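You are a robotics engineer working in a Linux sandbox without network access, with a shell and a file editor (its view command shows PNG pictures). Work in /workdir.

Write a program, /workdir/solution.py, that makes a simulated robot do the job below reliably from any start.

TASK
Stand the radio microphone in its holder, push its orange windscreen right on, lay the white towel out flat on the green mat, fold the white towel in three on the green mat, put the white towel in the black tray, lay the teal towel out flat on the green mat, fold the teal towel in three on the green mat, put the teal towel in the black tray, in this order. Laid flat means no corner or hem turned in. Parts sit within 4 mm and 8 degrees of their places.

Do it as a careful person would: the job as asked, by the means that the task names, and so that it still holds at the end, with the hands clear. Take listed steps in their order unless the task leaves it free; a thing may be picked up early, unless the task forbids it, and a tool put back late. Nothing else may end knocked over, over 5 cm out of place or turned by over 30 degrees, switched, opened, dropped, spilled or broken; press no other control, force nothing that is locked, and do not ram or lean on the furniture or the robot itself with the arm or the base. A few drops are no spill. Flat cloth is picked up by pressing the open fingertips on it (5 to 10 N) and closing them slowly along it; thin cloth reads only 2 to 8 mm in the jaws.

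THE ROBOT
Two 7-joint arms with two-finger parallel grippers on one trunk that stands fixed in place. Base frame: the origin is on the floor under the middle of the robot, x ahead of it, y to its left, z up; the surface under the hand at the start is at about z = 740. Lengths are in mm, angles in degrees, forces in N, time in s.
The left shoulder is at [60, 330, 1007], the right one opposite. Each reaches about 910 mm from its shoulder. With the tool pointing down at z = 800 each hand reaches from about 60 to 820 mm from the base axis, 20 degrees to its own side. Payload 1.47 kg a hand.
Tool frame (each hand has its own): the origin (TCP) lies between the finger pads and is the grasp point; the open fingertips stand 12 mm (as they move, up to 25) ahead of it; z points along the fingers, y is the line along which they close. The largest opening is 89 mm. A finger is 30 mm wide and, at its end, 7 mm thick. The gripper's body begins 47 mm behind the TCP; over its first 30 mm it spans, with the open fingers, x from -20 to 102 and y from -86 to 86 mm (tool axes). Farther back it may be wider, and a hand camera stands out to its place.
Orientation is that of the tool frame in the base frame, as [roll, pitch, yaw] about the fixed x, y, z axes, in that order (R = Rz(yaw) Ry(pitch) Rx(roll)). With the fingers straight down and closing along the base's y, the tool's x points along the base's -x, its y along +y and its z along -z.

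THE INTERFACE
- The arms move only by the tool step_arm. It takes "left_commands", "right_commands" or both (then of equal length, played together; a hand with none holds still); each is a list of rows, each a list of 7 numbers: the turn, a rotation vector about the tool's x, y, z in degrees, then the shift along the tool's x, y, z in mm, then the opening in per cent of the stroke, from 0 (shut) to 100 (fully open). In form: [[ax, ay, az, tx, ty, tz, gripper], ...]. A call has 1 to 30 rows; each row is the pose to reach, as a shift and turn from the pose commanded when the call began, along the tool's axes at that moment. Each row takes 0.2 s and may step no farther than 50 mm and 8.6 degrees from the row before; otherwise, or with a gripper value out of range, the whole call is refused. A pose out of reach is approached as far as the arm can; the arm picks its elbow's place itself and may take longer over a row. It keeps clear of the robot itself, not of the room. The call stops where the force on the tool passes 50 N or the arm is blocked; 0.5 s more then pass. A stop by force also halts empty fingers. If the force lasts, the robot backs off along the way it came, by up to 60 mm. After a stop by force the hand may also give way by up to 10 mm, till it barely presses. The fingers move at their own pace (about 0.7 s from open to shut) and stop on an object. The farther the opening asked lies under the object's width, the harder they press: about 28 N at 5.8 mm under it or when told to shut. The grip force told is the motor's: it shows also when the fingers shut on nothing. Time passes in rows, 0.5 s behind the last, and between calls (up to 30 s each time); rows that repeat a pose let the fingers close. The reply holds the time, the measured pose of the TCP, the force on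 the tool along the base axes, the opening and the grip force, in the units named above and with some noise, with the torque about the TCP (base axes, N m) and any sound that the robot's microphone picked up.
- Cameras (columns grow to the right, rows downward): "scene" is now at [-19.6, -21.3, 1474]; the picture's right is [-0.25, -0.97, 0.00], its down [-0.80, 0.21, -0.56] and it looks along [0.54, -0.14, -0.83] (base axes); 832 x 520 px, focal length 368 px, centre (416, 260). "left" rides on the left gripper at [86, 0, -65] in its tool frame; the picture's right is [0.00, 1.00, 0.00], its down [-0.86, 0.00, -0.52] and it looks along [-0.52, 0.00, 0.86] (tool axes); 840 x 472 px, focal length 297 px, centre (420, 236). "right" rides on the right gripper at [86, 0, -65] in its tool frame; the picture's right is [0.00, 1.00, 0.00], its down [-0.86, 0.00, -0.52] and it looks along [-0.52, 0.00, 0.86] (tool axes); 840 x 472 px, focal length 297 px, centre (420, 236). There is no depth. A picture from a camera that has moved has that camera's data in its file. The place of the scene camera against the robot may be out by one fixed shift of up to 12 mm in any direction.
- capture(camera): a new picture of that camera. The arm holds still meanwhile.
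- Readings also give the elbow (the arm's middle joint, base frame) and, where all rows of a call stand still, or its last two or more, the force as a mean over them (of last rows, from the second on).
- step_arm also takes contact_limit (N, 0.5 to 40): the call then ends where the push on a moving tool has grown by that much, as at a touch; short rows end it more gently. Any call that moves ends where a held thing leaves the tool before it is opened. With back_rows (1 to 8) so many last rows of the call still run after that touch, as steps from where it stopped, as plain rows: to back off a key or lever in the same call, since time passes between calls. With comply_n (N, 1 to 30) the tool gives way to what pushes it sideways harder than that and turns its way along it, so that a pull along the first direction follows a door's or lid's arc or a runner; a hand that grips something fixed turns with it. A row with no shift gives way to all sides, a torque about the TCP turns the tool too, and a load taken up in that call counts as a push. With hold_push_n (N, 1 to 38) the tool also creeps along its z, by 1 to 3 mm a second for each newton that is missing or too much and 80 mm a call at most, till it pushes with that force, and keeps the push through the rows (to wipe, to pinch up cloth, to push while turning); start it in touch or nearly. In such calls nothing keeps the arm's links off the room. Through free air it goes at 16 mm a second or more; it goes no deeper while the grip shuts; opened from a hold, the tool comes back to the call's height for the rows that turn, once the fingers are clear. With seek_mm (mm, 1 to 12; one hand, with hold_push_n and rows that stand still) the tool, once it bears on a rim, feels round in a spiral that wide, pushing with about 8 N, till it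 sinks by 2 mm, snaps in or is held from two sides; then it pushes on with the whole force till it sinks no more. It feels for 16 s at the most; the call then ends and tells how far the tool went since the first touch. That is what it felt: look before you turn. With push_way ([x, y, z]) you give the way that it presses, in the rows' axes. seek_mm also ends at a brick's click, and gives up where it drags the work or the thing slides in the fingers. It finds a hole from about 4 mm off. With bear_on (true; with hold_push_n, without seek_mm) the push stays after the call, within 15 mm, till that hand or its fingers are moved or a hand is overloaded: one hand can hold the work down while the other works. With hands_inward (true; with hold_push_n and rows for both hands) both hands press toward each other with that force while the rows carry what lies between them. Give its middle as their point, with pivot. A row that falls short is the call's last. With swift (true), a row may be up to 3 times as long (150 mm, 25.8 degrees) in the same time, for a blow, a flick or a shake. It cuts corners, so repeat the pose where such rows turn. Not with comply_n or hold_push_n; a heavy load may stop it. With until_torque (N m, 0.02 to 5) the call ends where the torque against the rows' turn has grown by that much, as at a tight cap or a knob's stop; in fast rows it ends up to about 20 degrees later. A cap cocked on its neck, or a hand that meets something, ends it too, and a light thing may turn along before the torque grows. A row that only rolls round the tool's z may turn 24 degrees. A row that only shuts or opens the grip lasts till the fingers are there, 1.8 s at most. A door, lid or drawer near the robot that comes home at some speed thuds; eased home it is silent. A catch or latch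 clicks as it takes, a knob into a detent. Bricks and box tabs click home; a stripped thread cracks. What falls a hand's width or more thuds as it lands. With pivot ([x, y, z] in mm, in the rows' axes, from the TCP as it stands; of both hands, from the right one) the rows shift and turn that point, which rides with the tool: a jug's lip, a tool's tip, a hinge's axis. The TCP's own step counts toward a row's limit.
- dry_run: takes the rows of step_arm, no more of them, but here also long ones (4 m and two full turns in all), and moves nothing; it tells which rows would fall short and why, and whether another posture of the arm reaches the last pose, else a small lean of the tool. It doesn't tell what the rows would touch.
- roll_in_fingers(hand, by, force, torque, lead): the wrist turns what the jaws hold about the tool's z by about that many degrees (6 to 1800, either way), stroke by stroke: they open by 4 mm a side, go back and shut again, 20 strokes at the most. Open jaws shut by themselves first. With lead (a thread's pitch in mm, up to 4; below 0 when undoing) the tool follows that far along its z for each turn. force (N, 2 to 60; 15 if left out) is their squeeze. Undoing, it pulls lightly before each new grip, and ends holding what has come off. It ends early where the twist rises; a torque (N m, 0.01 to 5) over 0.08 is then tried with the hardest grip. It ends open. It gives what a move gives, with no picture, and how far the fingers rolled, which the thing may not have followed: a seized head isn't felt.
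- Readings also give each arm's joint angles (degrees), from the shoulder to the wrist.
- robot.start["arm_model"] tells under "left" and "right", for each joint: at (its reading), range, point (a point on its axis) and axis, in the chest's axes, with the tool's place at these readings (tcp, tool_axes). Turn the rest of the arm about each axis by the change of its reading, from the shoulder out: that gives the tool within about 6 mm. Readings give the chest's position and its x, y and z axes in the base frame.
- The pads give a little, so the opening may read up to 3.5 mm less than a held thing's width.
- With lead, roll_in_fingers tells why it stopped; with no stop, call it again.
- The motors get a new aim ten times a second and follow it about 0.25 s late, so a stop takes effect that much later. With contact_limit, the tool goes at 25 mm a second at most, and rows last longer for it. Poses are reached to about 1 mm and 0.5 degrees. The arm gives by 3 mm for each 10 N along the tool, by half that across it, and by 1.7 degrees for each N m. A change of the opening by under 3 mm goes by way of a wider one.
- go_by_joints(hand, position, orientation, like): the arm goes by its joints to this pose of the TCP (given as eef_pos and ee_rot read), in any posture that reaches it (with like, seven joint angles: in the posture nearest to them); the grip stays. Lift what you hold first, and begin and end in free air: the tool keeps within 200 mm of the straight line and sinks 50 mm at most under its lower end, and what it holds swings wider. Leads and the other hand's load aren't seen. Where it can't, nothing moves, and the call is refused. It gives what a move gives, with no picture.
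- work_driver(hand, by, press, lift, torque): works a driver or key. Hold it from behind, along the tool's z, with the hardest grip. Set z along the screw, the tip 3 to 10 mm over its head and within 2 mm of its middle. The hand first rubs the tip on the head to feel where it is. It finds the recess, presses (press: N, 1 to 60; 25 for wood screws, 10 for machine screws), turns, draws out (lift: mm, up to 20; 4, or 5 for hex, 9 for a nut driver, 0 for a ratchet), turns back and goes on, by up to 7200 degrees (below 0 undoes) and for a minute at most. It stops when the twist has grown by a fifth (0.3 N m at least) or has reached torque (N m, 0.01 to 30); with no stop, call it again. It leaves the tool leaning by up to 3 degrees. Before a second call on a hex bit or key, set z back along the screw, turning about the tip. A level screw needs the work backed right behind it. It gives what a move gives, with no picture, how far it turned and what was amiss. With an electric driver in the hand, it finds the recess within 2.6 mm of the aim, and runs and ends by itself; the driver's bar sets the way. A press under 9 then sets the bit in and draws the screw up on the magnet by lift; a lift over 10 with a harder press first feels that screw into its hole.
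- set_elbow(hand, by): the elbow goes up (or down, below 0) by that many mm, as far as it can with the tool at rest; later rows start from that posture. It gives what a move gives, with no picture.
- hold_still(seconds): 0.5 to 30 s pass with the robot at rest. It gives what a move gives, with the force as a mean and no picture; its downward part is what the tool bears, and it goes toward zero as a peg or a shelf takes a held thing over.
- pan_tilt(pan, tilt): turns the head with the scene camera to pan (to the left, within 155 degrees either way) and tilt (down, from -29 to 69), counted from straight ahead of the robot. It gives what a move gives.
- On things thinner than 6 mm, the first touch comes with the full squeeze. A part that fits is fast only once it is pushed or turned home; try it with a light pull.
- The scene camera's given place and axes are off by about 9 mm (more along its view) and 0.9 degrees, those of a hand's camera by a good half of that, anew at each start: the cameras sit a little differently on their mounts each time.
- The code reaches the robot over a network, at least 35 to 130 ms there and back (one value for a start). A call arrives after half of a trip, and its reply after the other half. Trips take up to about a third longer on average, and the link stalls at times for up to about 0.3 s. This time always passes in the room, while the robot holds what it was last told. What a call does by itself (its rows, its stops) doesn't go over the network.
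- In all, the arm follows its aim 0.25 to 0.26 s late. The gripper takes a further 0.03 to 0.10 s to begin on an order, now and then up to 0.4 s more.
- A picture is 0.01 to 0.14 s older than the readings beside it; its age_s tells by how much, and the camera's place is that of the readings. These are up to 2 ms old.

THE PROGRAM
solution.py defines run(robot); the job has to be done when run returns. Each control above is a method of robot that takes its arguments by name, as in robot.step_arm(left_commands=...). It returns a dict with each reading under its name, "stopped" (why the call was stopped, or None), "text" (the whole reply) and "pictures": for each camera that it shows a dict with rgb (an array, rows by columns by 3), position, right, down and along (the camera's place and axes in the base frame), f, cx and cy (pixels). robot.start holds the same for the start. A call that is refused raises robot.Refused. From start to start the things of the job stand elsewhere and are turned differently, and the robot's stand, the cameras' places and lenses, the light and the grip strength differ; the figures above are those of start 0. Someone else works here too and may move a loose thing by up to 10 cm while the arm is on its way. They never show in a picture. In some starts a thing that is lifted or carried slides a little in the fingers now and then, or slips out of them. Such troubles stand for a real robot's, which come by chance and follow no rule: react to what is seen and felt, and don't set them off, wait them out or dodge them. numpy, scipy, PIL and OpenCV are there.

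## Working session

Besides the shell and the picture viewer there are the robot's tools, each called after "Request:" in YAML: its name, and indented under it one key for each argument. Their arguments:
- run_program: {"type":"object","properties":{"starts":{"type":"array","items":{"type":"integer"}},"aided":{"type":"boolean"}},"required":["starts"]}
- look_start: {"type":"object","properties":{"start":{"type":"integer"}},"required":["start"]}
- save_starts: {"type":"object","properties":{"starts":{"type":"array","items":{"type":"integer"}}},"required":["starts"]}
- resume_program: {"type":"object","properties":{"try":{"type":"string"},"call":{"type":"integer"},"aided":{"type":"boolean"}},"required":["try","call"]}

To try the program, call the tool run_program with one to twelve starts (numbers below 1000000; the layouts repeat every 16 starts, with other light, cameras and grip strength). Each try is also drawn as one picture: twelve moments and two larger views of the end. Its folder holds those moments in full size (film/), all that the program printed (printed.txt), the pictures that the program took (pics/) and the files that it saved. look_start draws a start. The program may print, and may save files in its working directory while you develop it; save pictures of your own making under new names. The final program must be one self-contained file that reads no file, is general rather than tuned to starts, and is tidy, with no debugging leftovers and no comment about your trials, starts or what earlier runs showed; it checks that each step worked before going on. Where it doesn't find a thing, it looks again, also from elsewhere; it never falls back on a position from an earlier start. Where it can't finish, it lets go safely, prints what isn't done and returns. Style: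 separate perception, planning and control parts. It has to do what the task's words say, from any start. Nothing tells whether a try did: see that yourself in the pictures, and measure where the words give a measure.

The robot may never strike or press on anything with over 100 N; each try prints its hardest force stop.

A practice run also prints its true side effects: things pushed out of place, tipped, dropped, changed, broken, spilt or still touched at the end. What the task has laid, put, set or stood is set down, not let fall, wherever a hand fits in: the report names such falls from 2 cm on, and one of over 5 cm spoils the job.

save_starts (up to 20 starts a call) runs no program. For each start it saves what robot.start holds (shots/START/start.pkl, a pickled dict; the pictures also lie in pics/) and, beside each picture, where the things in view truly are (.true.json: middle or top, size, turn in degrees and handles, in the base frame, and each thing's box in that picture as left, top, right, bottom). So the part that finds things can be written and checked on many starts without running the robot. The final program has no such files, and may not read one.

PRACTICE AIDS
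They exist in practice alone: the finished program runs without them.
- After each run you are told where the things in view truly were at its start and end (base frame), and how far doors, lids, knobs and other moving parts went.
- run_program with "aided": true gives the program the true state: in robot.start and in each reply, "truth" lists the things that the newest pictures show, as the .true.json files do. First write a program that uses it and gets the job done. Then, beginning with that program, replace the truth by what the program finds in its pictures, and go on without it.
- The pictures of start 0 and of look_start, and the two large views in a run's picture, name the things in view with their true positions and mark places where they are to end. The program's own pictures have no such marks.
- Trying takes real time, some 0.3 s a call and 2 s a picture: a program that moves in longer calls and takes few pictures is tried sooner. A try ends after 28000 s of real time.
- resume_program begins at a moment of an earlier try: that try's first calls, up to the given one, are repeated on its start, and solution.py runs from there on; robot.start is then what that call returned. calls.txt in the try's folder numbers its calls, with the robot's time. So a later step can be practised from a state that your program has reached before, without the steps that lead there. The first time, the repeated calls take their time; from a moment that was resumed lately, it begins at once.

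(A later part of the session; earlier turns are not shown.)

```bash
cd /workdir && ls -la . src && cat build.sh && cat src/dbg.py && cat src/e4.py
```

```text
.:
total 128
drwxr-xr-x  9 agent agent  4096 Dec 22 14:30 .
drwxr-xr-x 22 root  root   4096 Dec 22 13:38 ..
drwxr-xr-x  2 agent agent  4096 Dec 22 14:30 __pycache__
-rwxr-xr-x  1 agent agent   219 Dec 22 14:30 build.sh
-rw-r--r--  1 agent agent  1632 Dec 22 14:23 dev.py
-rw-r--r--  1 agent agent  3405 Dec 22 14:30 fake.py
-rw-r--r--  1 agent agent   758 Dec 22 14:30 lg.py
-rw-r--r--  1 agent agent   825 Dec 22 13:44 mont.py
drwxr-xr-x  2 agent agent  4096 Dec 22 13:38 pics
drwxr-xr-x 10 agent agent  4096 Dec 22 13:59 runs
drwxr-xr-x 18 agent agent  4096 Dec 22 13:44 shots
-rw-r--r--  1 agent agent 57966 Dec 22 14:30 solution.py
drwxr-xr-x  2 agent agent  4096 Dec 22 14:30 src
drwxr-xr-x  3 agent agent  4096 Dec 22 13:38 start0
-rw-r--r--  1 agent agent  1140 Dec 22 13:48 t1.py
-rw-r--r--  1 agent agent   627 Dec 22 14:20 t2.py
-rw-r--r--  1 agent agent  1242 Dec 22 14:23 t3.py
drwxr-xr-x  2 agent agent  4096 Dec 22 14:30 tmp

src:
total 112
drwxr-xr-x 2 agent agent  4096 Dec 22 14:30 .
drwxr-xr-x 9 agent agent  4096 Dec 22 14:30 ..
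-rw-r--r-- 1 agent agent  3650 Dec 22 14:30 a_head.py
-rw-r--r-- 1 agent agent  5276 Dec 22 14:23 b1_mat.py
-rw-r--r-- 1 agent agent  9060 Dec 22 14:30 b2_towel.py
-rw-r--r-- 1 agent agent  4434 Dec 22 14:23 b_view.py
-rw-r--r-- 1 agent agent  3515 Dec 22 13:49 base0.py
-rw-r--r-- 1 agent agent  3475 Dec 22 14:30 c1_station.py
-rw-r--r-- 1 agent agent 12970 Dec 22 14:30 c3_towel.py
-rw-r--r-- 1 agent agent  5940 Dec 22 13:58 c_arms.py
-rw-r--r-- 1 agent agent  4889 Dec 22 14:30 dbg.py
-rw-r--r-- 1 agent agent   997 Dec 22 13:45 e1.py
-rw-r--r-- 1 agent agent  1370 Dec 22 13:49 e2.py
-rw-r--r-- 1 agent agent  3486 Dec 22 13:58 e3.py
-rw-r--r-- 1 agent agent   633 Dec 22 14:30 e4.py
-rw-r--r-- 1 agent agent  1612 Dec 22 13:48 kin0.py
-rw-r--r-- 1 agent agent  4266 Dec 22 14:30 p1_towel.py
-rw-r--r-- 1 agent agent  3373 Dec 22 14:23 p_kin.py
#!/bin/bash
# usage: build.sh main.py [dbg.py]  -> solution.py
cd /workdir/src; cat a_head.py b_view.py b[0-9]_*.py p_kin.py p[0-9]_*.py c_arms.py c[0-9]_*.py "$@" > ../solution.py; python3 -m py_compile ../solution.py

import pickle as _pickle, time as _time, traceback as _tb
np.set_printoptions(precision=1, suppress=True, linewidth=200)
def OUT(*a):
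    with open('trace.txt', 'a') as f: print(*a, file=f)
class Spy:
    def __init__(s, robot):
        s.robot = robot; s.start = dict(robot.start); s.Refused = robot.Refused; s.n = 0; s.t0 = _time.time(); s.seen = {}; s.log = []
        if 'arm_model' not in s.start or 'left_eef_pos' not in s.start:
            s.start.update(robot.hold_still(seconds=0.5)); s.n += 1
            s.start.setdefault('arm_model', ARM_MODEL)
        s.read = {k: v for k, v in s.start.items() if k not in ('pictures', 'text', 'truth')}
        s.note(robot.start)
    def note(s, r):
        for t in r.get('truth') or []: s.seen[t['name']] = t
    def save(s):
        _pickle.dump(s.log, open('log.pkl', 'wb'))
    def __getattr__(s, name):
        def f(**kw):
            s.n += 1
            try: r = getattr(s.robot, name)(**kw)
            except s.Refused as e:
                OUT('#%d %s REFUSED %s' % (s.n, name, e)); raise
            s.note(r)
            if 'left_eef_pos' in r: s.read.update({k: v for k, v in r.items() if k not in ('pictures', 'text', 'truth')})
            if name == 'capture':
                c = kw['camera']; p = dict(r['pictures'][c]); p['rgb'] = cv2.imencode('.png', p['rgb'])[1]
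                s.log.append(dict(n=s.n, cam=c, pic=p, truth=dict(s.seen), read=dict(s.read)))
                OUT('#%d capture %s [%d]' % (s.n, c, len(s.log) - 1))
            else:
                hs = [h for h in HANDS if h + '_commands' in kw or kw.get('hand') == h or name == 'hold_still']
                extra = [l for l in r['text'].split('\n') if not l.startswith(('left_', 'right_', 'time', 'chest', 'head', 'left joints', 'right joints'))]
                o = {k: (np.round(v, 1).tolist() if isinstance(v, (list, float)) else v) for k, v in kw.items() if 'commands' not in k and k not in ('hand', 'position', 'orientation', 'like')}
                rows = max([len(v) for k, v in kw.items() if 'commands' in k] or [0])
                OUT('#%d %s%s t=%.0f/%.0f' % (s.n, name[:4], rows or '', s.read['time'], _time.time() - s.t0), o or '',
                    *['%s %s f%s gap %s/%.0f' % (h[0].upper(), np.round(s.read[h + '_eef_pos'], 1).tolist(), np.round(r.get(h + '_mean force', s.read[h + '_force']), 1).tolist(), s.read[h + '_finger_gap'], s.read[h + '_grip_force']) for h in hs],
                    ' | '.join(extra).replace("the force on the tool changed by as much as was asked; the commanded pose now lies on the row's line, as far along as the tool got", 'TOUCH'))
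            return r
        return f
_run = run
def run(robot):
    global SPY
    SPY = Spy(robot)
    try: _run(SPY)
    except Exception: OUT("EXC", _tb.format_exc())
    finally: SPY.save()
ARM_MODEL = {'left': {'at': [-74.5, -19.64, 37.22, 111.47, 11.76, 84.55, 139.93], 'range': [[-175.0, 175.0], [-116.0, 118.0], [-175.0, 175.0], [-3.0, 181.0], [-175.0, 175.0], [-95.0, 178.0], [-175.0, 175.0]], 'point': [[60.0, 330.0, 0.0], [60.0, 330.0, 0.0], [33.7, 235.1, 276.0], [74.8, 264.5, 290.0], [351.5, 476.5, 332.8], [351.5, 476.5, 332.8], [409.6, 525.4, 235.7]], 'axis': [[0.0, 0.0, -1.0], [-0.9636, 0.2673, 0.0], [0.0898, 0.3239, -0.9418], [-0.6151, 0.7618, 0.2033], [-0.7618, -0.6407, 0.0956], [-0.6436, 0.7654, 0.0004], [0.0007, 0.0001, 1.0]], 'slides': [False, False, False, False, False, False, False], 'tcp': [409.5, 525.4, 85.9], 'tool_axes': [[-1.0, 0.0001, 0.0007], [0.0001, 1.0, -0.0001], [-0.0007, -0.0001, -1.0]]}, 'right': {'at': [73.2, -45.52, -39.52, 122.62, -27.12, 94.92, -139.37], 'range': [[-175.0, 175.0], [-116.0, 118.0], [-175.0, 175.0], [-3.0, 181.0], [-175.0, 175.0], [-95.0, 178.0], [-175.0, 175.0]], 'point': [[60.0, -330.0, 0.0], [60.0, -330.0, 0.0], [-0.4, -530.1, 205.3], [39.8, -512.6, 234.2], [317.2, -321.0, 332.3], [317.2, -321.0, 332.3], [374.8, -271.4, 235.3]], 'axis': [[0.0, 0.0, 1.0], [-0.9573, 0.289, 0.0], [-0.2062, -0.683, 0.7007], [-0.6096, 0.6498, 0.454], [0.7559, 0.6491, 0.0858], [-0.6515, 0.7587, -0.0001], [0.0001, 0.0, -1.0]], 'slides': [False, False, False, False, False, False, False], 'tcp': [374.9, -271.4, 85.5], 'tool_axes': [[-1.0, -0.0003, -0.0001], [-0.0003, 1.0, 0.0], [0.0001, 0.0, -1.0]]}}
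def NOTE(towel, kind, promise, pinches):
    t = SPY.seen.get(towel.colour + ' towel', {}); o = towel.outline; b = o.fitted_box()
    OUT('>>', towel.colour, kind, '%.2f cov %.2f box' % (promise, o.coverage), b.size, 'dev %.0f' % np.abs(b.margin(o.places)).max(), np.array(t.get('own_corners', []), int).tolist(), t.get('lies_open'), t.get('top_z'))
    SPY.log.append(dict(cam='note', n=SPY.n, colour=towel.colour, kind=kind, promise=promise, pinches=[(p.edge, p.inward, p.bite, p.width) for p in pinches], patch=(o.patch.origin, o.patch.shape, o.patch.step)))
    SPY.save()
def print(*a): OUT('PRINT', *a)
def run(robot):
    global FOLD_BITE, FOLD_LEAN, CARRY
    v = int(robot.start['pictures']['scene']['f'] * 10)
    station = Station(robot); station.prepare(); robot.log.append(dict(cam='cal', mat=(station.mat.centre, station.mat.yaw), mounts=station.mounts, casts=station.casts))
    for k, (colour, slot) in enumerate((("white", 55), ("teal", -55))):
        CARRY = (v + k) % 2; FOLD_BITE = (26., 34.)[(v // 2 + k) % 2]; FOLD_LEAN = (0, 30)[(v // 4) % 2]
        OUT('VARIANT', CARRY, FOLD_BITE, FOLD_LEAN)
        towel = Towel(station, colour)
        towel.lay_flat(); towel.fold(); towel.stow(slot); NOTE(towel, 'end', 0, [])
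```

```bash
cd /workdir && cat src/a_head.py src/b_view.py src/b1_mat.py
```

```text
"""Set up a radio microphone, then lay out, fold and stow two towels, with two arms.

The file has five parts: geometry, perception (pictures in, places out), planning
(places in, poses out), control (poses in, robot calls out) and the job itself.
Lengths are in mm, angles in degrees, forces in N; places are in the base frame.
"""
import itertools
from dataclasses import dataclass

import cv2
import numpy as np
from scipy import ndimage
from scipy.optimize import least_squares
from scipy.spatial.transform import Rotation

HANDS = ("left", "right")
SIDE = {"left": 1.0, "right": -1.0}
AHEAD, LEFT, UP = np.eye(3)

TABLE_Z = 740.0
STROKE = 89.0            # largest opening of the jaws
TIP = 25.0               # the shut fingertips stand this far ahead of the TCP
HAND_CAMERA = np.array([86.0, 0.0, -65.0])
FINGER_ROW = 272         # a hand camera sees its own open fingers from this row down
MAT_SIZE = np.array([430.0, 520.0])
TOWEL_SIDE = 300.0


class Trouble(Exception):
    """A step cannot be done as planned."""


# ----------------------------------------------------------------------------
# Geometry
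# ----------------------------------------------------------------------------

def norm(v):
    return np.linalg.norm(v, axis=-1)


def unit(v):
    v = np.asarray(v, float)
    return v / np.maximum(norm(v), 1e-9)[..., None]


def angle_between(a, b):
    return np.degrees(np.arccos(np.clip(np.sum(unit(a) * unit(b), axis=-1), -1, 1)))


def azimuth(v):
    return np.degrees(np.arctan2(v[1], v[0]))


def heading(degrees):
    return np.array([np.cos(np.radians(degrees)), np.sin(np.radians(degrees)), 0.0])


def wrap(degrees, period=360.0):
    return (degrees + period / 2) % period - period / 2


def at_height(p, z):
    return np.array([p[0], p[1], z], float)


def level(v):
    return at_height(v, 0.0)


def turn(rotation_vector):
    return Rotation.from_rotvec(rotation_vector, degrees=True).as_matrix()


def turn_vector(matrix):
    return Rotation.from_matrix(matrix).as_rotvec(degrees=True)


def swing(a, b):
    """The shortest rotation vector that takes direction a to direction b."""
    return unit(np.cross(a, b)) * angle_between(a, b)


def tool_axes(fingers, camera_side):
    """Tool orientation with z along `fingers` and x toward `camera_side`."""
    z = unit(fingers)
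    x = unit(camera_side - z * np.dot(camera_side, z))
    return np.column_stack([x, np.cross(z, x), z])


def pointing_down(camera_azimuth):
    return tool_axes(-UP, heading(camera_azimuth))


@dataclass
class Pose:
    p: np.ndarray
    R: np.ndarray

    def shifted(self, by):
        return Pose(self.p + by, self.R)

    def backed(self, distance):
        return self.shifted(-distance * self.R[:, 2])

    def at_height(self, z):
        return Pose(at_height(self.p, z), self.R)

    def turned(self, rotation_vector, about):
        T = turn(rotation_vector)
        return Pose(about + T @ (self.p - about), T @ self.R)

    def to_base(self, point):
        return self.p + self.R @ point

    def to_tool(self, point):
        return self.R.T @ (point - self.p)

    @property
    def tip(self):
        return self.p + TIP * self.R[:, 2]


def tip_pose(tip, R):
    """The pose that puts the shut fingertips at `tip`."""
    return Pose(tip - TIP * R[:, 2], R)


def between(a, b, fractions, extra_roll=0.0):
    """Poses on the straight way from a to b; `extra_roll` of 360 rolls the other way round."""
    tilt = swing(a.R[:, 2], b.R[:, 2])
    roll = turn_vector((turn(tilt) @ a.R).T @ b.R)[2] + extra_roll
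    return [Pose(a.p + f * (b.p - a.p), turn(f * tilt) @ a.R @ turn(f * roll * UP)) for f in fractions]


# ----------------------------------------------------------------------------
# Perception: cameras and colours
# ----------------------------------------------------------------------------

@dataclass
class Patch:
    """A level rectangle of the table as a picture: rows run along x, columns along y."""
    origin: np.ndarray
    shape: tuple
    step: float = 1.0

    @classmethod
    def around(cls, centre, size, step=1.0):
        size = np.broadcast_to(size, 2)
        return cls(np.asarray(centre[:2]) - size / 2, tuple((size / step).astype(int) + 1), step)

    def place(self, cells, z=TABLE_Z):
        xy = self.origin + np.asarray(cells, float) * self.step
        return np.concatenate([xy, np.full(xy.shape[:-1] + (1,), z)], axis=-1)

    def places(self, z=TABLE_Z):
        return self.place(np.moveaxis(np.indices(self.shape), 0, -1), z)

    def read(self, image, places):
        cells = (np.asarray(places)[..., :2] - self.origin) / self.step
        return sample(image, cells[..., ::-1])


def sample(image, pixels):
    """Values of a one-channel image at (column, row) places between its pixels."""
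    pixels = np.asarray(pixels, float)
    values = ndimage.map_coordinates(np.asarray(image, np.float32), pixels.reshape(-1, 2).T[::-1],
                                     order=1, mode="nearest")
    return values.reshape(pixels.shape[:-1])


class View:
    """One picture with its camera; `mount` corrects the camera's turn and shift, `cast` its colours."""

    def __init__(self, camera, picture, mount=np.zeros(6), cast=(0.0, 0.0)):
        self.camera = camera
        self.rgb = np.asarray(picture["rgb"])
        axes = np.column_stack([picture[name] for name in ("right", "down", "along")])
        self.given = Pose(np.array(picture["position"], float), turn(turn_vector(axes)))
        self.focal = picture["f"]
        self.centre = np.array([picture["cx"], picture["cy"]]) - 0.5
        self.remount(mount)
        smooth = cv2.GaussianBlur(self.rgb.astype(np.float32), (0, 0), 0.7)
        red, green, blue = np.moveaxis(np.log(smooth + 4), -1, 0)
        self.smooth = smooth
        self.brightness = smooth.mean(axis=-1)
        self.redness, self.blueness = red - green - cast[0], blue - green - cast[1]

    def remount(self, mount):
        self.pose = Pose(self.given.to_base(mount[3:]), self.given.R @ turn(mount[:3]))

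    def project(self, points):
        local = (np.asarray(points) - self.pose.p) @ self.pose.R
        return self.centre + self.focal * local[..., :2] / np.maximum(local[..., 2:], 1.0)

    def shows(self, points, margin=3):
        pixels = self.project(points)
        return np.all((pixels >= margin) & (pixels < np.array(self.rgb.shape[1::-1]) - margin), axis=-1)

    def rays(self, pixels):
        offsets = (np.asarray(pixels, float) - self.centre) / self.focal
        return unit(np.concatenate([offsets, np.ones(offsets.shape[:-1] + (1,))], axis=-1) @ self.pose.R.T)

    def on_level(self, pixels, z):
        rays = self.rays(pixels)
        return self.pose.p + rays * (z - self.pose.p[2]) / np.minimum(rays[..., 2:], -1e-3)

    def from_above(self, image, patch, z=TABLE_Z, outside=np.nan):
        pixels = self.project(patch.places(z)).astype(np.float32)
        return cv2.remap(np.asarray(image, np.float32), pixels, None, cv2.INTER_LINEAR, borderValue=[outside] * 4)


def disc(radius):
    return cv2.getStructuringElement(cv2.MORPH_ELLIPSE, (2 * radius + 1, 2 * radius + 1))


def opened(mask, radius):
    return cv2.morphologyEx(mask.astype(np.uint8), cv2.MORPH_OPEN, disc(radius)) > 0


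def closed(mask, radius):
    return cv2.morphologyEx(mask.astype(np.uint8), cv2.MORPH_CLOSE, disc(radius)) > 0


def grown(mask, radius):
    return cv2.dilate(mask.astype(np.uint8), disc(radius)) > 0


def blobs(mask, least_area):
    """The connected parts of a mask, largest first."""
    _, labels, stats, _ = cv2.connectedComponentsWithStats(mask.astype(np.uint8), connectivity=4)
    areas = stats[1:, cv2.CC_STAT_AREA]
    return [labels == 1 + index for index in np.argsort(-areas) if areas[index] >= least_area]


def depth_inside(mask):
    """Distance to the mask's edge in pixels, positive inside."""
    inside, outside = (cv2.distanceTransform(part.astype(np.uint8), cv2.DIST_L2, cv2.DIST_MASK_PRECISE)
                       for part in (mask, ~mask))
    return np.clip(np.where(mask, inside - 0.5, 0.5 - outside), -1e3, 1e3)


# ----------------------------------------------------------------------------
# Perception: the mat, which also serves to calibrate the cameras
# ----------------------------------------------------------------------------

@dataclass
class Rectangle:
    centre: np.ndarray
    yaw: float
    size: np.ndarray

    @classmethod
    def enclosing(cls, places):
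        """The smallest rectangle round the places, its first side the one nearer to the x axis."""
        centre, size, yaw = cv2.minAreaRect(np.ascontiguousarray(places[:, :2], np.float32))
        swapped = abs(wrap(yaw, 180)) > 45
        return cls(at_height(centre, TABLE_Z), wrap(yaw, 90), np.array(size[::-1] if swapped else size))

    @property
    def axes(self):
        return np.array([heading(self.yaw), heading(self.yaw + 90)])

    def to_base(self, local):
        return self.centre + np.asarray(local, float) @ self.axes

    def to_local(self, places):
        return (places - self.centre) @ self.axes.T

    def margin(self, places):
        """How far the places lie inside the rectangle."""
        return np.min(self.size / 2 - np.abs(self.to_local(places)), axis=-1)


def mat_coloured(view):
    return (view.redness < -0.2) & (view.blueness < -0.18) & (view.brightness > 25)


def find_mat(view):
    patch = Patch.around([450, -100], np.array([900, 1500]), step=3)
    parts = blobs(opened(view.from_above(mat_coloured(view), patch, outside=0) > 0.5, 3), 1500)
    if not parts:
        return None
    found = Rectangle.enclosing(patch.place(np.argwhere(np.any(parts, axis=0))))
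    return Rectangle(found.centre, found.yaw, MAT_SIZE) if np.all(abs(found.size - MAT_SIZE) < 45) else None


def mat_marks(view, mat, with_grid):
    """Pixels on the mat's edges and grid lines, as rows of (column, row, mat axis, place on that axis)."""
    reach = 8 if with_grid else 30
    across, along = np.arange(-reach, reach + 0.1, 0.5), np.arange(-15.0, 16, 2)
    greenness = view.smooth[..., 1] - view.smooth[..., 0]
    green, marks = mat_coloured(view), []
    for axis in (0, 1):
        half, other = mat.size[axis] / 2, mat.size[1 - axis] / 2 // 50 * 50
        grid = np.arange(-150.0, 151, 50) if with_grid else []
        for line, station in itertools.product([-half, half, *grid], np.arange(25 - other, other, 50)):
            outward = mat.axes[axis] * (np.sign(line) or 1)
            middle = mat.centre + line * mat.axes[axis] + station * mat.axes[1 - axis]
            places = middle + across[:, None, None] * outward + along[:, None] * mat.axes[1 - axis]
            if not view.shows(places).all():
                continue
            pixels = view.project(places)
            on_mat, brightness = sample(green, pixels).mean(axis=1), sample(view.brightness, pixels)
            if brightness.min() < 40:
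                continue
            if abs(line) == half:
                if on_mat[:4].min() < 0.9 or on_mat[-4:].max() > 0.1:
                    continue
                rise = -np.gradient(sample(greenness, pixels).mean(axis=1))
            else:
                rise = brightness.mean(axis=1)
                rise = rise - np.linspace(rise[:4].mean(), rise[-4:].mean(), len(rise))
                if on_mat[[0, -1]].min() < 0.9 or not 3 < rise.max() < 90:
                    continue
            weights = np.maximum(rise - 0.5 * rise.max(), 0)
            offset = np.average(across, weights=weights)
            if np.average((across - offset) ** 2, weights=weights) < 9:
                marks.append([*view.project(middle + offset * outward), axis, line])
    return np.array(marks).reshape(-1, 4)


def calibrate(views, mat):
    """Fits the mat's place and each camera's mounting error to pictures of the mat."""
    cameras = ("scene",) + HANDS
    spread = np.repeat([[1.0, 12.0], [0.5, 4.0], [0.5, 4.0]], 3, axis=1).ravel()

    def apply(values):
        mounts = dict(zip(cameras, values[3:].reshape(3, 6)))
        for view in views:
            view.remount(mounts[view.camera])
        return Rectangle(at_height(values, TABLE_Z), values[2], MAT_SIZE), mounts

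    def misfit(values, all_marks):
        trial, _ = apply(values)
        errors = [values[3:] / spread]
        for view, marks in zip(views, all_marks):
            local = trial.to_local(view.on_level(marks[:, :2], TABLE_Z))
            errors.append(np.where(marks[:, 2] == 0, *local.T) - marks[:, 3])
        return np.concatenate(errors)

    values = np.r_[mat.centre[:2], mat.yaw, np.zeros(18)]
    for with_grid in (False, True):
        mat, _ = apply(values)
        all_marks = [mat_marks(view, mat, with_grid) for view in views]
        values = least_squares(misfit, values, args=(all_marks,), loss="soft_l1", x_scale="jac").x
    return apply(values)


def colour_cast(view, mat):
    """Redness and blueness of the grey table round the mat."""
    places = Patch.around(mat.centre, mat.size + 70, step=4).places()
    ring = places[(mat.margin(places) < -10) & view.shows(places)]
    redness, blueness, brightness = (sample(image, view.project(ring))
                                     for image in (view.redness, view.blueness, view.brightness))
    grey = (brightness > 70) & (abs(redness) < 0.2)
    return np.median(redness[grey]), np.median(blueness[grey])
```

```bash
cd /workdir && cat src/b2_towel.py src/p_kin.py src/p1_towel.py
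```

```text
# ----------------------------------------------------------------------------
# Perception: towels and the tray
# ----------------------------------------------------------------------------

CLOTH_Z = TABLE_Z + 3
TRAY_SIZE = np.array([250.0, 350.0])
TRAY_FLOOR = TABLE_Z + 4
TRAY_RIM = TABLE_Z + 25


def towel_likeness(view, colour):
    """Above zero where a pixel has the towel's colour."""
    if colour == "teal":
        return np.minimum.reduce([view.blueness + 0.17, 0.09 - view.blueness, -0.3 - view.redness])
    yellowness = -cv2.GaussianBlur(view.blueness, (0, 0), 0.8)
    return np.minimum.reduce([view.redness + 0.18, 0.25 - view.redness, 3 * (yellowness - 0.045),
                              (view.brightness - 32) / 100])


@dataclass
class Hem:
    """The outline from a corner on, for as long as it runs smoothly."""
    places: np.ndarray
    inward: np.ndarray
    heights: np.ndarray

    @property
    def length(self):
        return Outline.SPACING * (len(self.places) - 1)

    def at(self, distance):
        index = int(np.clip(distance / Outline.SPACING, 0, len(self.places) - 1))
        return self.places[index], self.inward[index]


@dataclass
class Corner:
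    place: np.ndarray
    inward: np.ndarray
    angle: float
    bluntness: float
    height: float
    hems: tuple

    @property
    def trust(self):
        """From 0 to 1: how much this looks like a single one of the towel's own corners."""
        shortest = min(hem.length for hem in self.hems)
        doubt = (((self.angle - 91) / 17) ** 2 + (max(self.bluntness - 2, 0) / 3) ** 2
                 + (max(self.height - 3, 0) / 12) ** 2 + (max(45 - shortest, 0) / 25) ** 2)
        return float(np.exp(-doubt))


class Outline:
    """A towel's footprint, cut from views that look at it from different sides.

    Along a hem that lies on the table the views agree; at a raised fold they part.
    """

    SPACING = 2.0

    def __init__(self, views, patch, depths, mask):
        self.patch, self.mask = patch, mask
        cells = np.argwhere(mask)
        self.centre = patch.place(cells.mean(axis=0))
        self.coverage = len(cells) * patch.step ** 2 / TOWEL_SIDE ** 2
        self.places = self._trace(patch, mask)
        self.box = Rectangle.enclosing(self.places)
        self.tangents = unit(np.roll(self.places, -4, axis=0) - np.roll(self.places, 4, axis=0))
        self.inward = np.cross(UP, self.tangents)
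        self.heights = self._edge_heights(views, depths)
        self.corners = self._find_corners()

    @classmethod
    def find(cls, views, colour, patch):
        depths, votes = [], 0
        for view in views:
            likeness = towel_likeness(view, colour)
            if view.camera in HANDS:
                likeness[FINGER_ROW:] = np.nan
            above = view.from_above(likeness, patch, CLOTH_Z)
            cloth = ndimage.binary_fill_holes(closed(above > 0, 2))
            unseen = np.isnan(above)
            depths.append(np.where(unseen, np.nan, depth_inside(cloth | unseen) * patch.step))
            votes = votes + (cloth & ~unseen)
        footprint = ~np.any(np.array(depths) < 0, axis=0) & (votes >= min(2, len(views)))
        parts = blobs(opened(footprint, 2), 6000 / patch.step ** 2)
        return cls(views, patch, depths, ndimage.binary_fill_holes(parts[0])) if parts else None

    def _trace(self, patch, mask):
        """Evenly spaced places round the mask, counterclockwise from above."""
        contours, _ = cv2.findContours(mask.astype(np.uint8), cv2.RETR_EXTERNAL, cv2.CHAIN_APPROX_NONE)
        ring = patch.place(max(contours, key=len)[:, 0, ::-1])
        if np.cross(ring, np.roll(ring, -1, axis=0))[:, 2].sum() < 0:
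            ring = ring[::-1]
        ring = ndimage.gaussian_filter1d(ring, 1.2, axis=0, mode="wrap")
        ring = np.vstack([ring, ring[:1]])
        run = np.r_[0, np.cumsum(norm(np.diff(ring, axis=0)))]
        stations = np.arange(0, run[-1], self.SPACING)
        return np.column_stack([np.interp(stations, run, column) for column in ring.T])

    def _edge_heights(self, views, depths):
        """How high the cloth stands at each place of the outline, by parallax."""
        overhangs = np.array([self.patch.read(depth, self.places) for depth in depths]).T
        slopes = np.array([np.sum(self.inward * (view.pose.p - self.places), axis=1) / (view.pose.p[2] - TABLE_Z)
                           for view in views]).T
        heights = np.full(len(self.places), np.inf)
        for a, b in itertools.permutations(range(len(views)), 2):
            lever = slopes[:, b] - slopes[:, a]
            height = np.abs(overhangs[:, b] - overhangs[:, a]) / np.maximum(lever, 0.35)
            heights = np.fmin(heights, np.where(lever > 0.35, height, np.nan))
        return np.where(np.isfinite(heights), heights, 6.0)

    def _find_corners(self):
        count, corners = len(self.places), []
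        ahead, behind = (unit(np.roll(self.places, -12 * way, axis=0) - self.places) for way in (1, -1))
        bend = (180 - angle_between(ahead, behind)) * np.sign(np.cross(ahead, behind)[:, 2])
        for index in np.flatnonzero((bend > 42) & (bend == ndimage.maximum_filter1d(bend, 19, mode="wrap"))):
            flanks = [(index + way * np.arange(3, 15)) % count for way in (1, -1)]
            middles = [self.places[flank].mean(axis=0) for flank in flanks]
            ways = [unit(np.polyfit(np.arange(12), self.places[flank], 1)[0]) for flank in flanks]
            along = np.linalg.lstsq(np.column_stack([ways[0], -ways[1]]), middles[1] - middles[0], rcond=None)[0]
            apex = middles[0] + along[0] * ways[0]
            bluntness = norm(self.places - apex).min()
            height = np.mean([np.median(self.heights[flank]) for flank in flanks])
            corners.append(Corner(apex if bluntness < 5 else self.places[index], unit(sum(ways)),
                                  angle_between(*ways), bluntness, height,
                                  (self._hem(index, 1), self._hem(index, -1))))
        return corners

    def _hem(self, index, way):
        order = (index + way * np.arange(int(1.05 * TOWEL_SIDE / self.SPACING) + 12)) % len(self.places)
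        tangents = self.tangents[order]
        kinks = np.r_[np.zeros(11), angle_between(tangents[6:-10], tangents[16:])]
        ends = np.flatnonzero((kinks > 27) | (angle_between(tangents[:len(kinks)], tangents[9]) > 55) & (kinks > 0))
        last = ends[0] + np.argmax(kinks[ends[0]:ends[0] + 9]) if len(ends) else len(kinks)
        order = order[:min(last, int(1.02 * TOWEL_SIDE / self.SPACING)) + 1]
        inward = self.inward[order[np.clip(np.arange(len(order)), 6, len(order) - 6)]]
        return Hem(self.places[order], unit(ndimage.uniform_filter1d(inward, 11, axis=0)), self.heights[order])

    def fitted_box(self):
        """The rectangle through the middle of the outline's four sides."""
        box = self.box
        for _ in range(2):
            local = box.to_local(self.places)
            lines = np.zeros((2, 2, 2))
            for axis, end in itertools.product((0, 1), (0, 1)):
                side = local[(abs(local[:, 1 - axis]) < 0.4 * box.size[1 - axis])
                             & ((self.inward @ box.axes[axis] < 0) == end)]
                if len(side) < 5:
                    return box
                lines[axis, end] = np.polyfit(side[:, 1 - axis], side[:, axis], 1)
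            slope = np.average([-lines[0, :, 0].mean(), lines[1, :, 0].mean()], weights=box.size[::-1] ** 2)
            box = Rectangle(box.to_base(lines[:, :, 1].mean(axis=1)), box.yaw + np.degrees(np.arctan(slope)),
                            np.abs(lines[:, 1, 1] - lines[:, 0, 1]))
        return box

    def is_rectangle(self, least, most, slack):
        """Whether the footprint is a whole rectangle with sides between `least` and `most`."""
        box = self.fitted_box()
        corners = box.to_base(np.array([[1, 1], [1, -1], [-1, 1], [-1, -1]]) * box.size / 2)
        missing = max(norm(self.places - corner).min() for corner in corners)
        return bool(np.all(box.size >= least) and np.all(box.size <= most)
                    and np.abs(box.margin(self.places)).max() < slack and missing < 1.4 * slack)


def find_tray(view):
    """The tray, by the thin dark line of its rim."""
    patch = Patch.around([420, 330], np.array([720, 960]), step=3)
    shade = np.log(view.from_above(view.brightness, patch, TRAY_RIM - 10, outside=100) + 10)
    lines = np.minimum(cv2.morphologyEx(shade, cv2.MORPH_BLACKHAT, disc(6)), 0.6)
    stencil = Patch.around([0, 0], 444, step=3).places()
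    best, tray = 0.2, None
    for yaw in np.arange(-60.0, 61, 1.5):
        rim = np.exp(-((Rectangle(TABLE_Z * UP, yaw, TRAY_SIZE).margin(stencil) - 2) / 4) ** 2)
        match = cv2.filter2D(lines, -1, (rim / rim.sum()).astype(np.float32), borderType=cv2.BORDER_CONSTANT)
        if match.max() > best:
            best = match.max()
            tray = Rectangle(patch.place(np.unravel_index(match.argmax(), match.shape)), yaw, TRAY_SIZE)
    return tray


# ----------------------------------------------------------------------------
# Planning: what the arms can reach
# ----------------------------------------------------------------------------

class Chain:
    """Kinematics of one arm; predicts how it follows a list of tool poses."""

    def __init__(self, model, chest_position, chest_axes):
        chest = np.array(chest_axes, float).T
        self.reference = np.array(model["at"], float)
        self.axes = unit(np.array(model["axis"]) @ chest.T)
        self.points = np.array(model["point"]) @ chest.T + chest_position
        self.tool = Pose(chest @ model["tcp"] + chest_position,
                         turn(turn_vector(chest @ np.array(model["tool_axes"]).T)))
        self.low, self.high = (np.array(model["range"], float) + [4, -4]).T
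        self.low[3], self.high[3] = 30.0, 179.0      # the elbow is never quite straight
        self.high[5] = 135.0                         # the gripper keeps off the forearm
        self.shoulder = self.points[0]

    def forward(self, joints):
        R, t, points, axes = np.eye(3), np.zeros(3), [], []
        turns = turn(self.axes * (joints - self.reference)[:, None])
        for T, axis, point in zip(turns, self.axes, self.points):
            points.append(R @ point + t)
            axes.append(R @ axis)
            t = t + R @ (point - T @ point)
            R = R @ T
        return Pose(R @ self.tool.p + t, R @ self.tool.R), np.array(points), np.array(axes)

    def solve(self, goal, joints):
        """The joint angles nearest to `joints` that reach `goal`, or None."""
        for _ in range(25):
            pose, points, axes = self.forward(joints)
            error = np.r_[(goal.p - pose.p) / 300, np.radians(turn_vector(goal.R @ pose.R.T))]
            if norm(error) < 3e-3:
                return joints
            J = np.vstack([np.cross(axes, pose.p - points).T / 300, axes.T])
            step = self._damped_step(J, error)
            stuck = np.where(step > 0, joints >= self.high, joints <= self.low)
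            if stuck.any():
                step = self._damped_step(J * ~stuck, error)
            joints = np.clip(joints + step * min(1, 20 / np.abs(step).max()), self.low, self.high)
        return None

    @staticmethod
    def _damped_step(J, error):
        return np.degrees(J.T @ np.linalg.solve(J @ J.T + 2e-3 * np.eye(6), error))

    def follow(self, poses, joints):
        for pose in poses:
            joints = self.solve(pose, joints)
            if joints is None:
                break
        return joints

    def route(self, start, goals, joints):
        """For each leg the extra roll that keeps the joints in range, and the last joints; or None."""
        rolls = []
        for goal in goals:
            whole = turn_vector(start.R.T @ goal.R)
            ways = [0.0] + ([-360.0 * np.sign(whole[2])] if abs(whole[2]) > 30 else [])
            for extra in ways:
                count = int(max(norm(goal.p - start.p) / 80, abs(norm(whole) - abs(extra)) / 20)) + 1
                end = self.follow(between(start, goal, np.arange(1, count + 1) / count, extra), joints)
                if end is not None and abs(end[6]) < 168:
                    break
            else:
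                return None
            rolls.append(extra)
            start, joints = goal, end
        return rolls, joints


def look_pose(eye, target, camera_side):
    """The pose from which the hand camera at `eye` sees `target` in the part that the fingers leave free."""
    R = tool_axes(target - eye, camera_side) @ turn([0, 16, 0])
    return Pose(eye - R @ HAND_CAMERA, R)


def leaning(pose, shoulder):
    """The pose, then ever more leaning ones with the fingertips at the same place."""
    outward = level(pose.p - shoulder)
    axis = np.cross(unit(outward), UP)
    yield pose
    for lean in (4, 8, 12, 17, 22, 27, 32, 38, 45):
        tilted = pose.turned(axis * (lean if norm(outward) > 400 else -lean), pose.tip)
        yield tilted.shifted(12 * np.sin(np.radians(lean)) * UP)


# ----------------------------------------------------------------------------
# Planning: where to take a towel
# ----------------------------------------------------------------------------

CORNER_INSET = 20.0


@dataclass
class Pinch:
    """One finger comes down outside `edge`, the other `bite` inside it."""
    edge: np.ndarray
    inward: np.ndarray
    bite: float = 34.0
    width: float = 44.0

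    def pose(self, z, flipped):
        middle = self.edge + (self.bite - self.width / 2) * self.inward
        return Pose(at_height(middle, z), pointing_down(azimuth(self.inward) + (90 if flipped else -90)))


def tip_pinch(outline, place):
    """A pinch at a point that sticks out of the outline."""
    cloth = outline.patch.place(np.argwhere(outline.mask)[::7])
    return Pinch(place, unit(cloth[norm(cloth - place) < 50].mean(axis=0) - place), 42.0, 48.0)


def hem_trust(hem):
    return np.interp(np.mean(hem.heights < 5), [0.2, 0.7], [0.3, 1.0])


def two_hand_options(outline):
    """(promise, kind, pinches) for each way to lift the towel with both hands.

    Two neighbouring corners open it fully. A corner with a long piece of its hem, or with
    a place beside the opposite corner, leaves a whole hem in the open for the next lift.
    """
    corners = [corner for corner in outline.corners if corner.trust > 0.1]
    for corner, hem in ((corner, hem) for corner in corners for hem in corner.hems):
        trust = corner.trust ** 0.5 * hem_trust(hem)
        if hem.length >= 175:
            yield (trust * np.interp(hem.length, [175, 260, 290], [0.55, 0.85, 1.0]), "hem",
                   [Pinch(*hem.at(CORNER_INSET)), Pinch(*hem.at(hem.length - CORNER_INSET))])
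        far = outline.places[np.argmax(norm(outline.places - corner.place))]
        if hem.length >= 55 and norm(far - corner.place) > 325:
            far_trust = max([0.6] + [other.trust for other in corners if norm(other.place - far) < 25])
            yield (trust * far_trust * np.interp(hem.length, [55, 110], [0.35, 0.6]), "skew",
                   [Pinch(*hem.at(min(hem.length - 15, 125))), tip_pinch(outline, far)])
    for first, second in itertools.permutations(corners, 2):
        line, hems = second.place - first.place, (first.hems[0], second.hems[1])
        skew = max(angle_between(hem.at(30)[0] - hem.places[0], way * line) for hem, way in zip(hems, (1, -1)))
        yield ((first.trust * second.trust) ** 0.5 * np.interp(skew, [20, 65], [1, 0])
               * np.interp(norm(line), [150, 170, 280, 312, 320], [0, 0.7, 1.1, 1.1, 0]), "corners",
               [Pinch(*hem.at(CORNER_INSET)) for hem in hems])


def one_hand_options(outline):
    """(promise, kind, pinches) for hanging the towel from one place, best a corner."""
    reach = norm(outline.places - outline.centre)
    for corner in outline.corners:
        yield (0.1 + 0.1 * corner.trust ** 0.5 * norm(corner.place - outline.centre) / reach.max(), "hang",
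               [Pinch(corner.place, corner.inward, 42.0, 48.0)])
    for index in np.flatnonzero(reach == ndimage.maximum_filter1d(reach, 25, mode="wrap")):
        yield 0.125 * reach[index] / reach.max(), "hang", [tip_pinch(outline, outline.places[index])]


def side_pinches(outline, box, axis, end, stations, **shape):
    """Pinches on one side of a rectangular outline, at `stations` along that side."""
    inward = -end * box.axes[axis]
    side = outline.places[outline.inward @ inward > 0.5]
    along = box.to_local(side)[:, 1 - axis]
    return [Pinch(side[np.argmin(abs(along - station))], inward, **shape) for station in stations]
```

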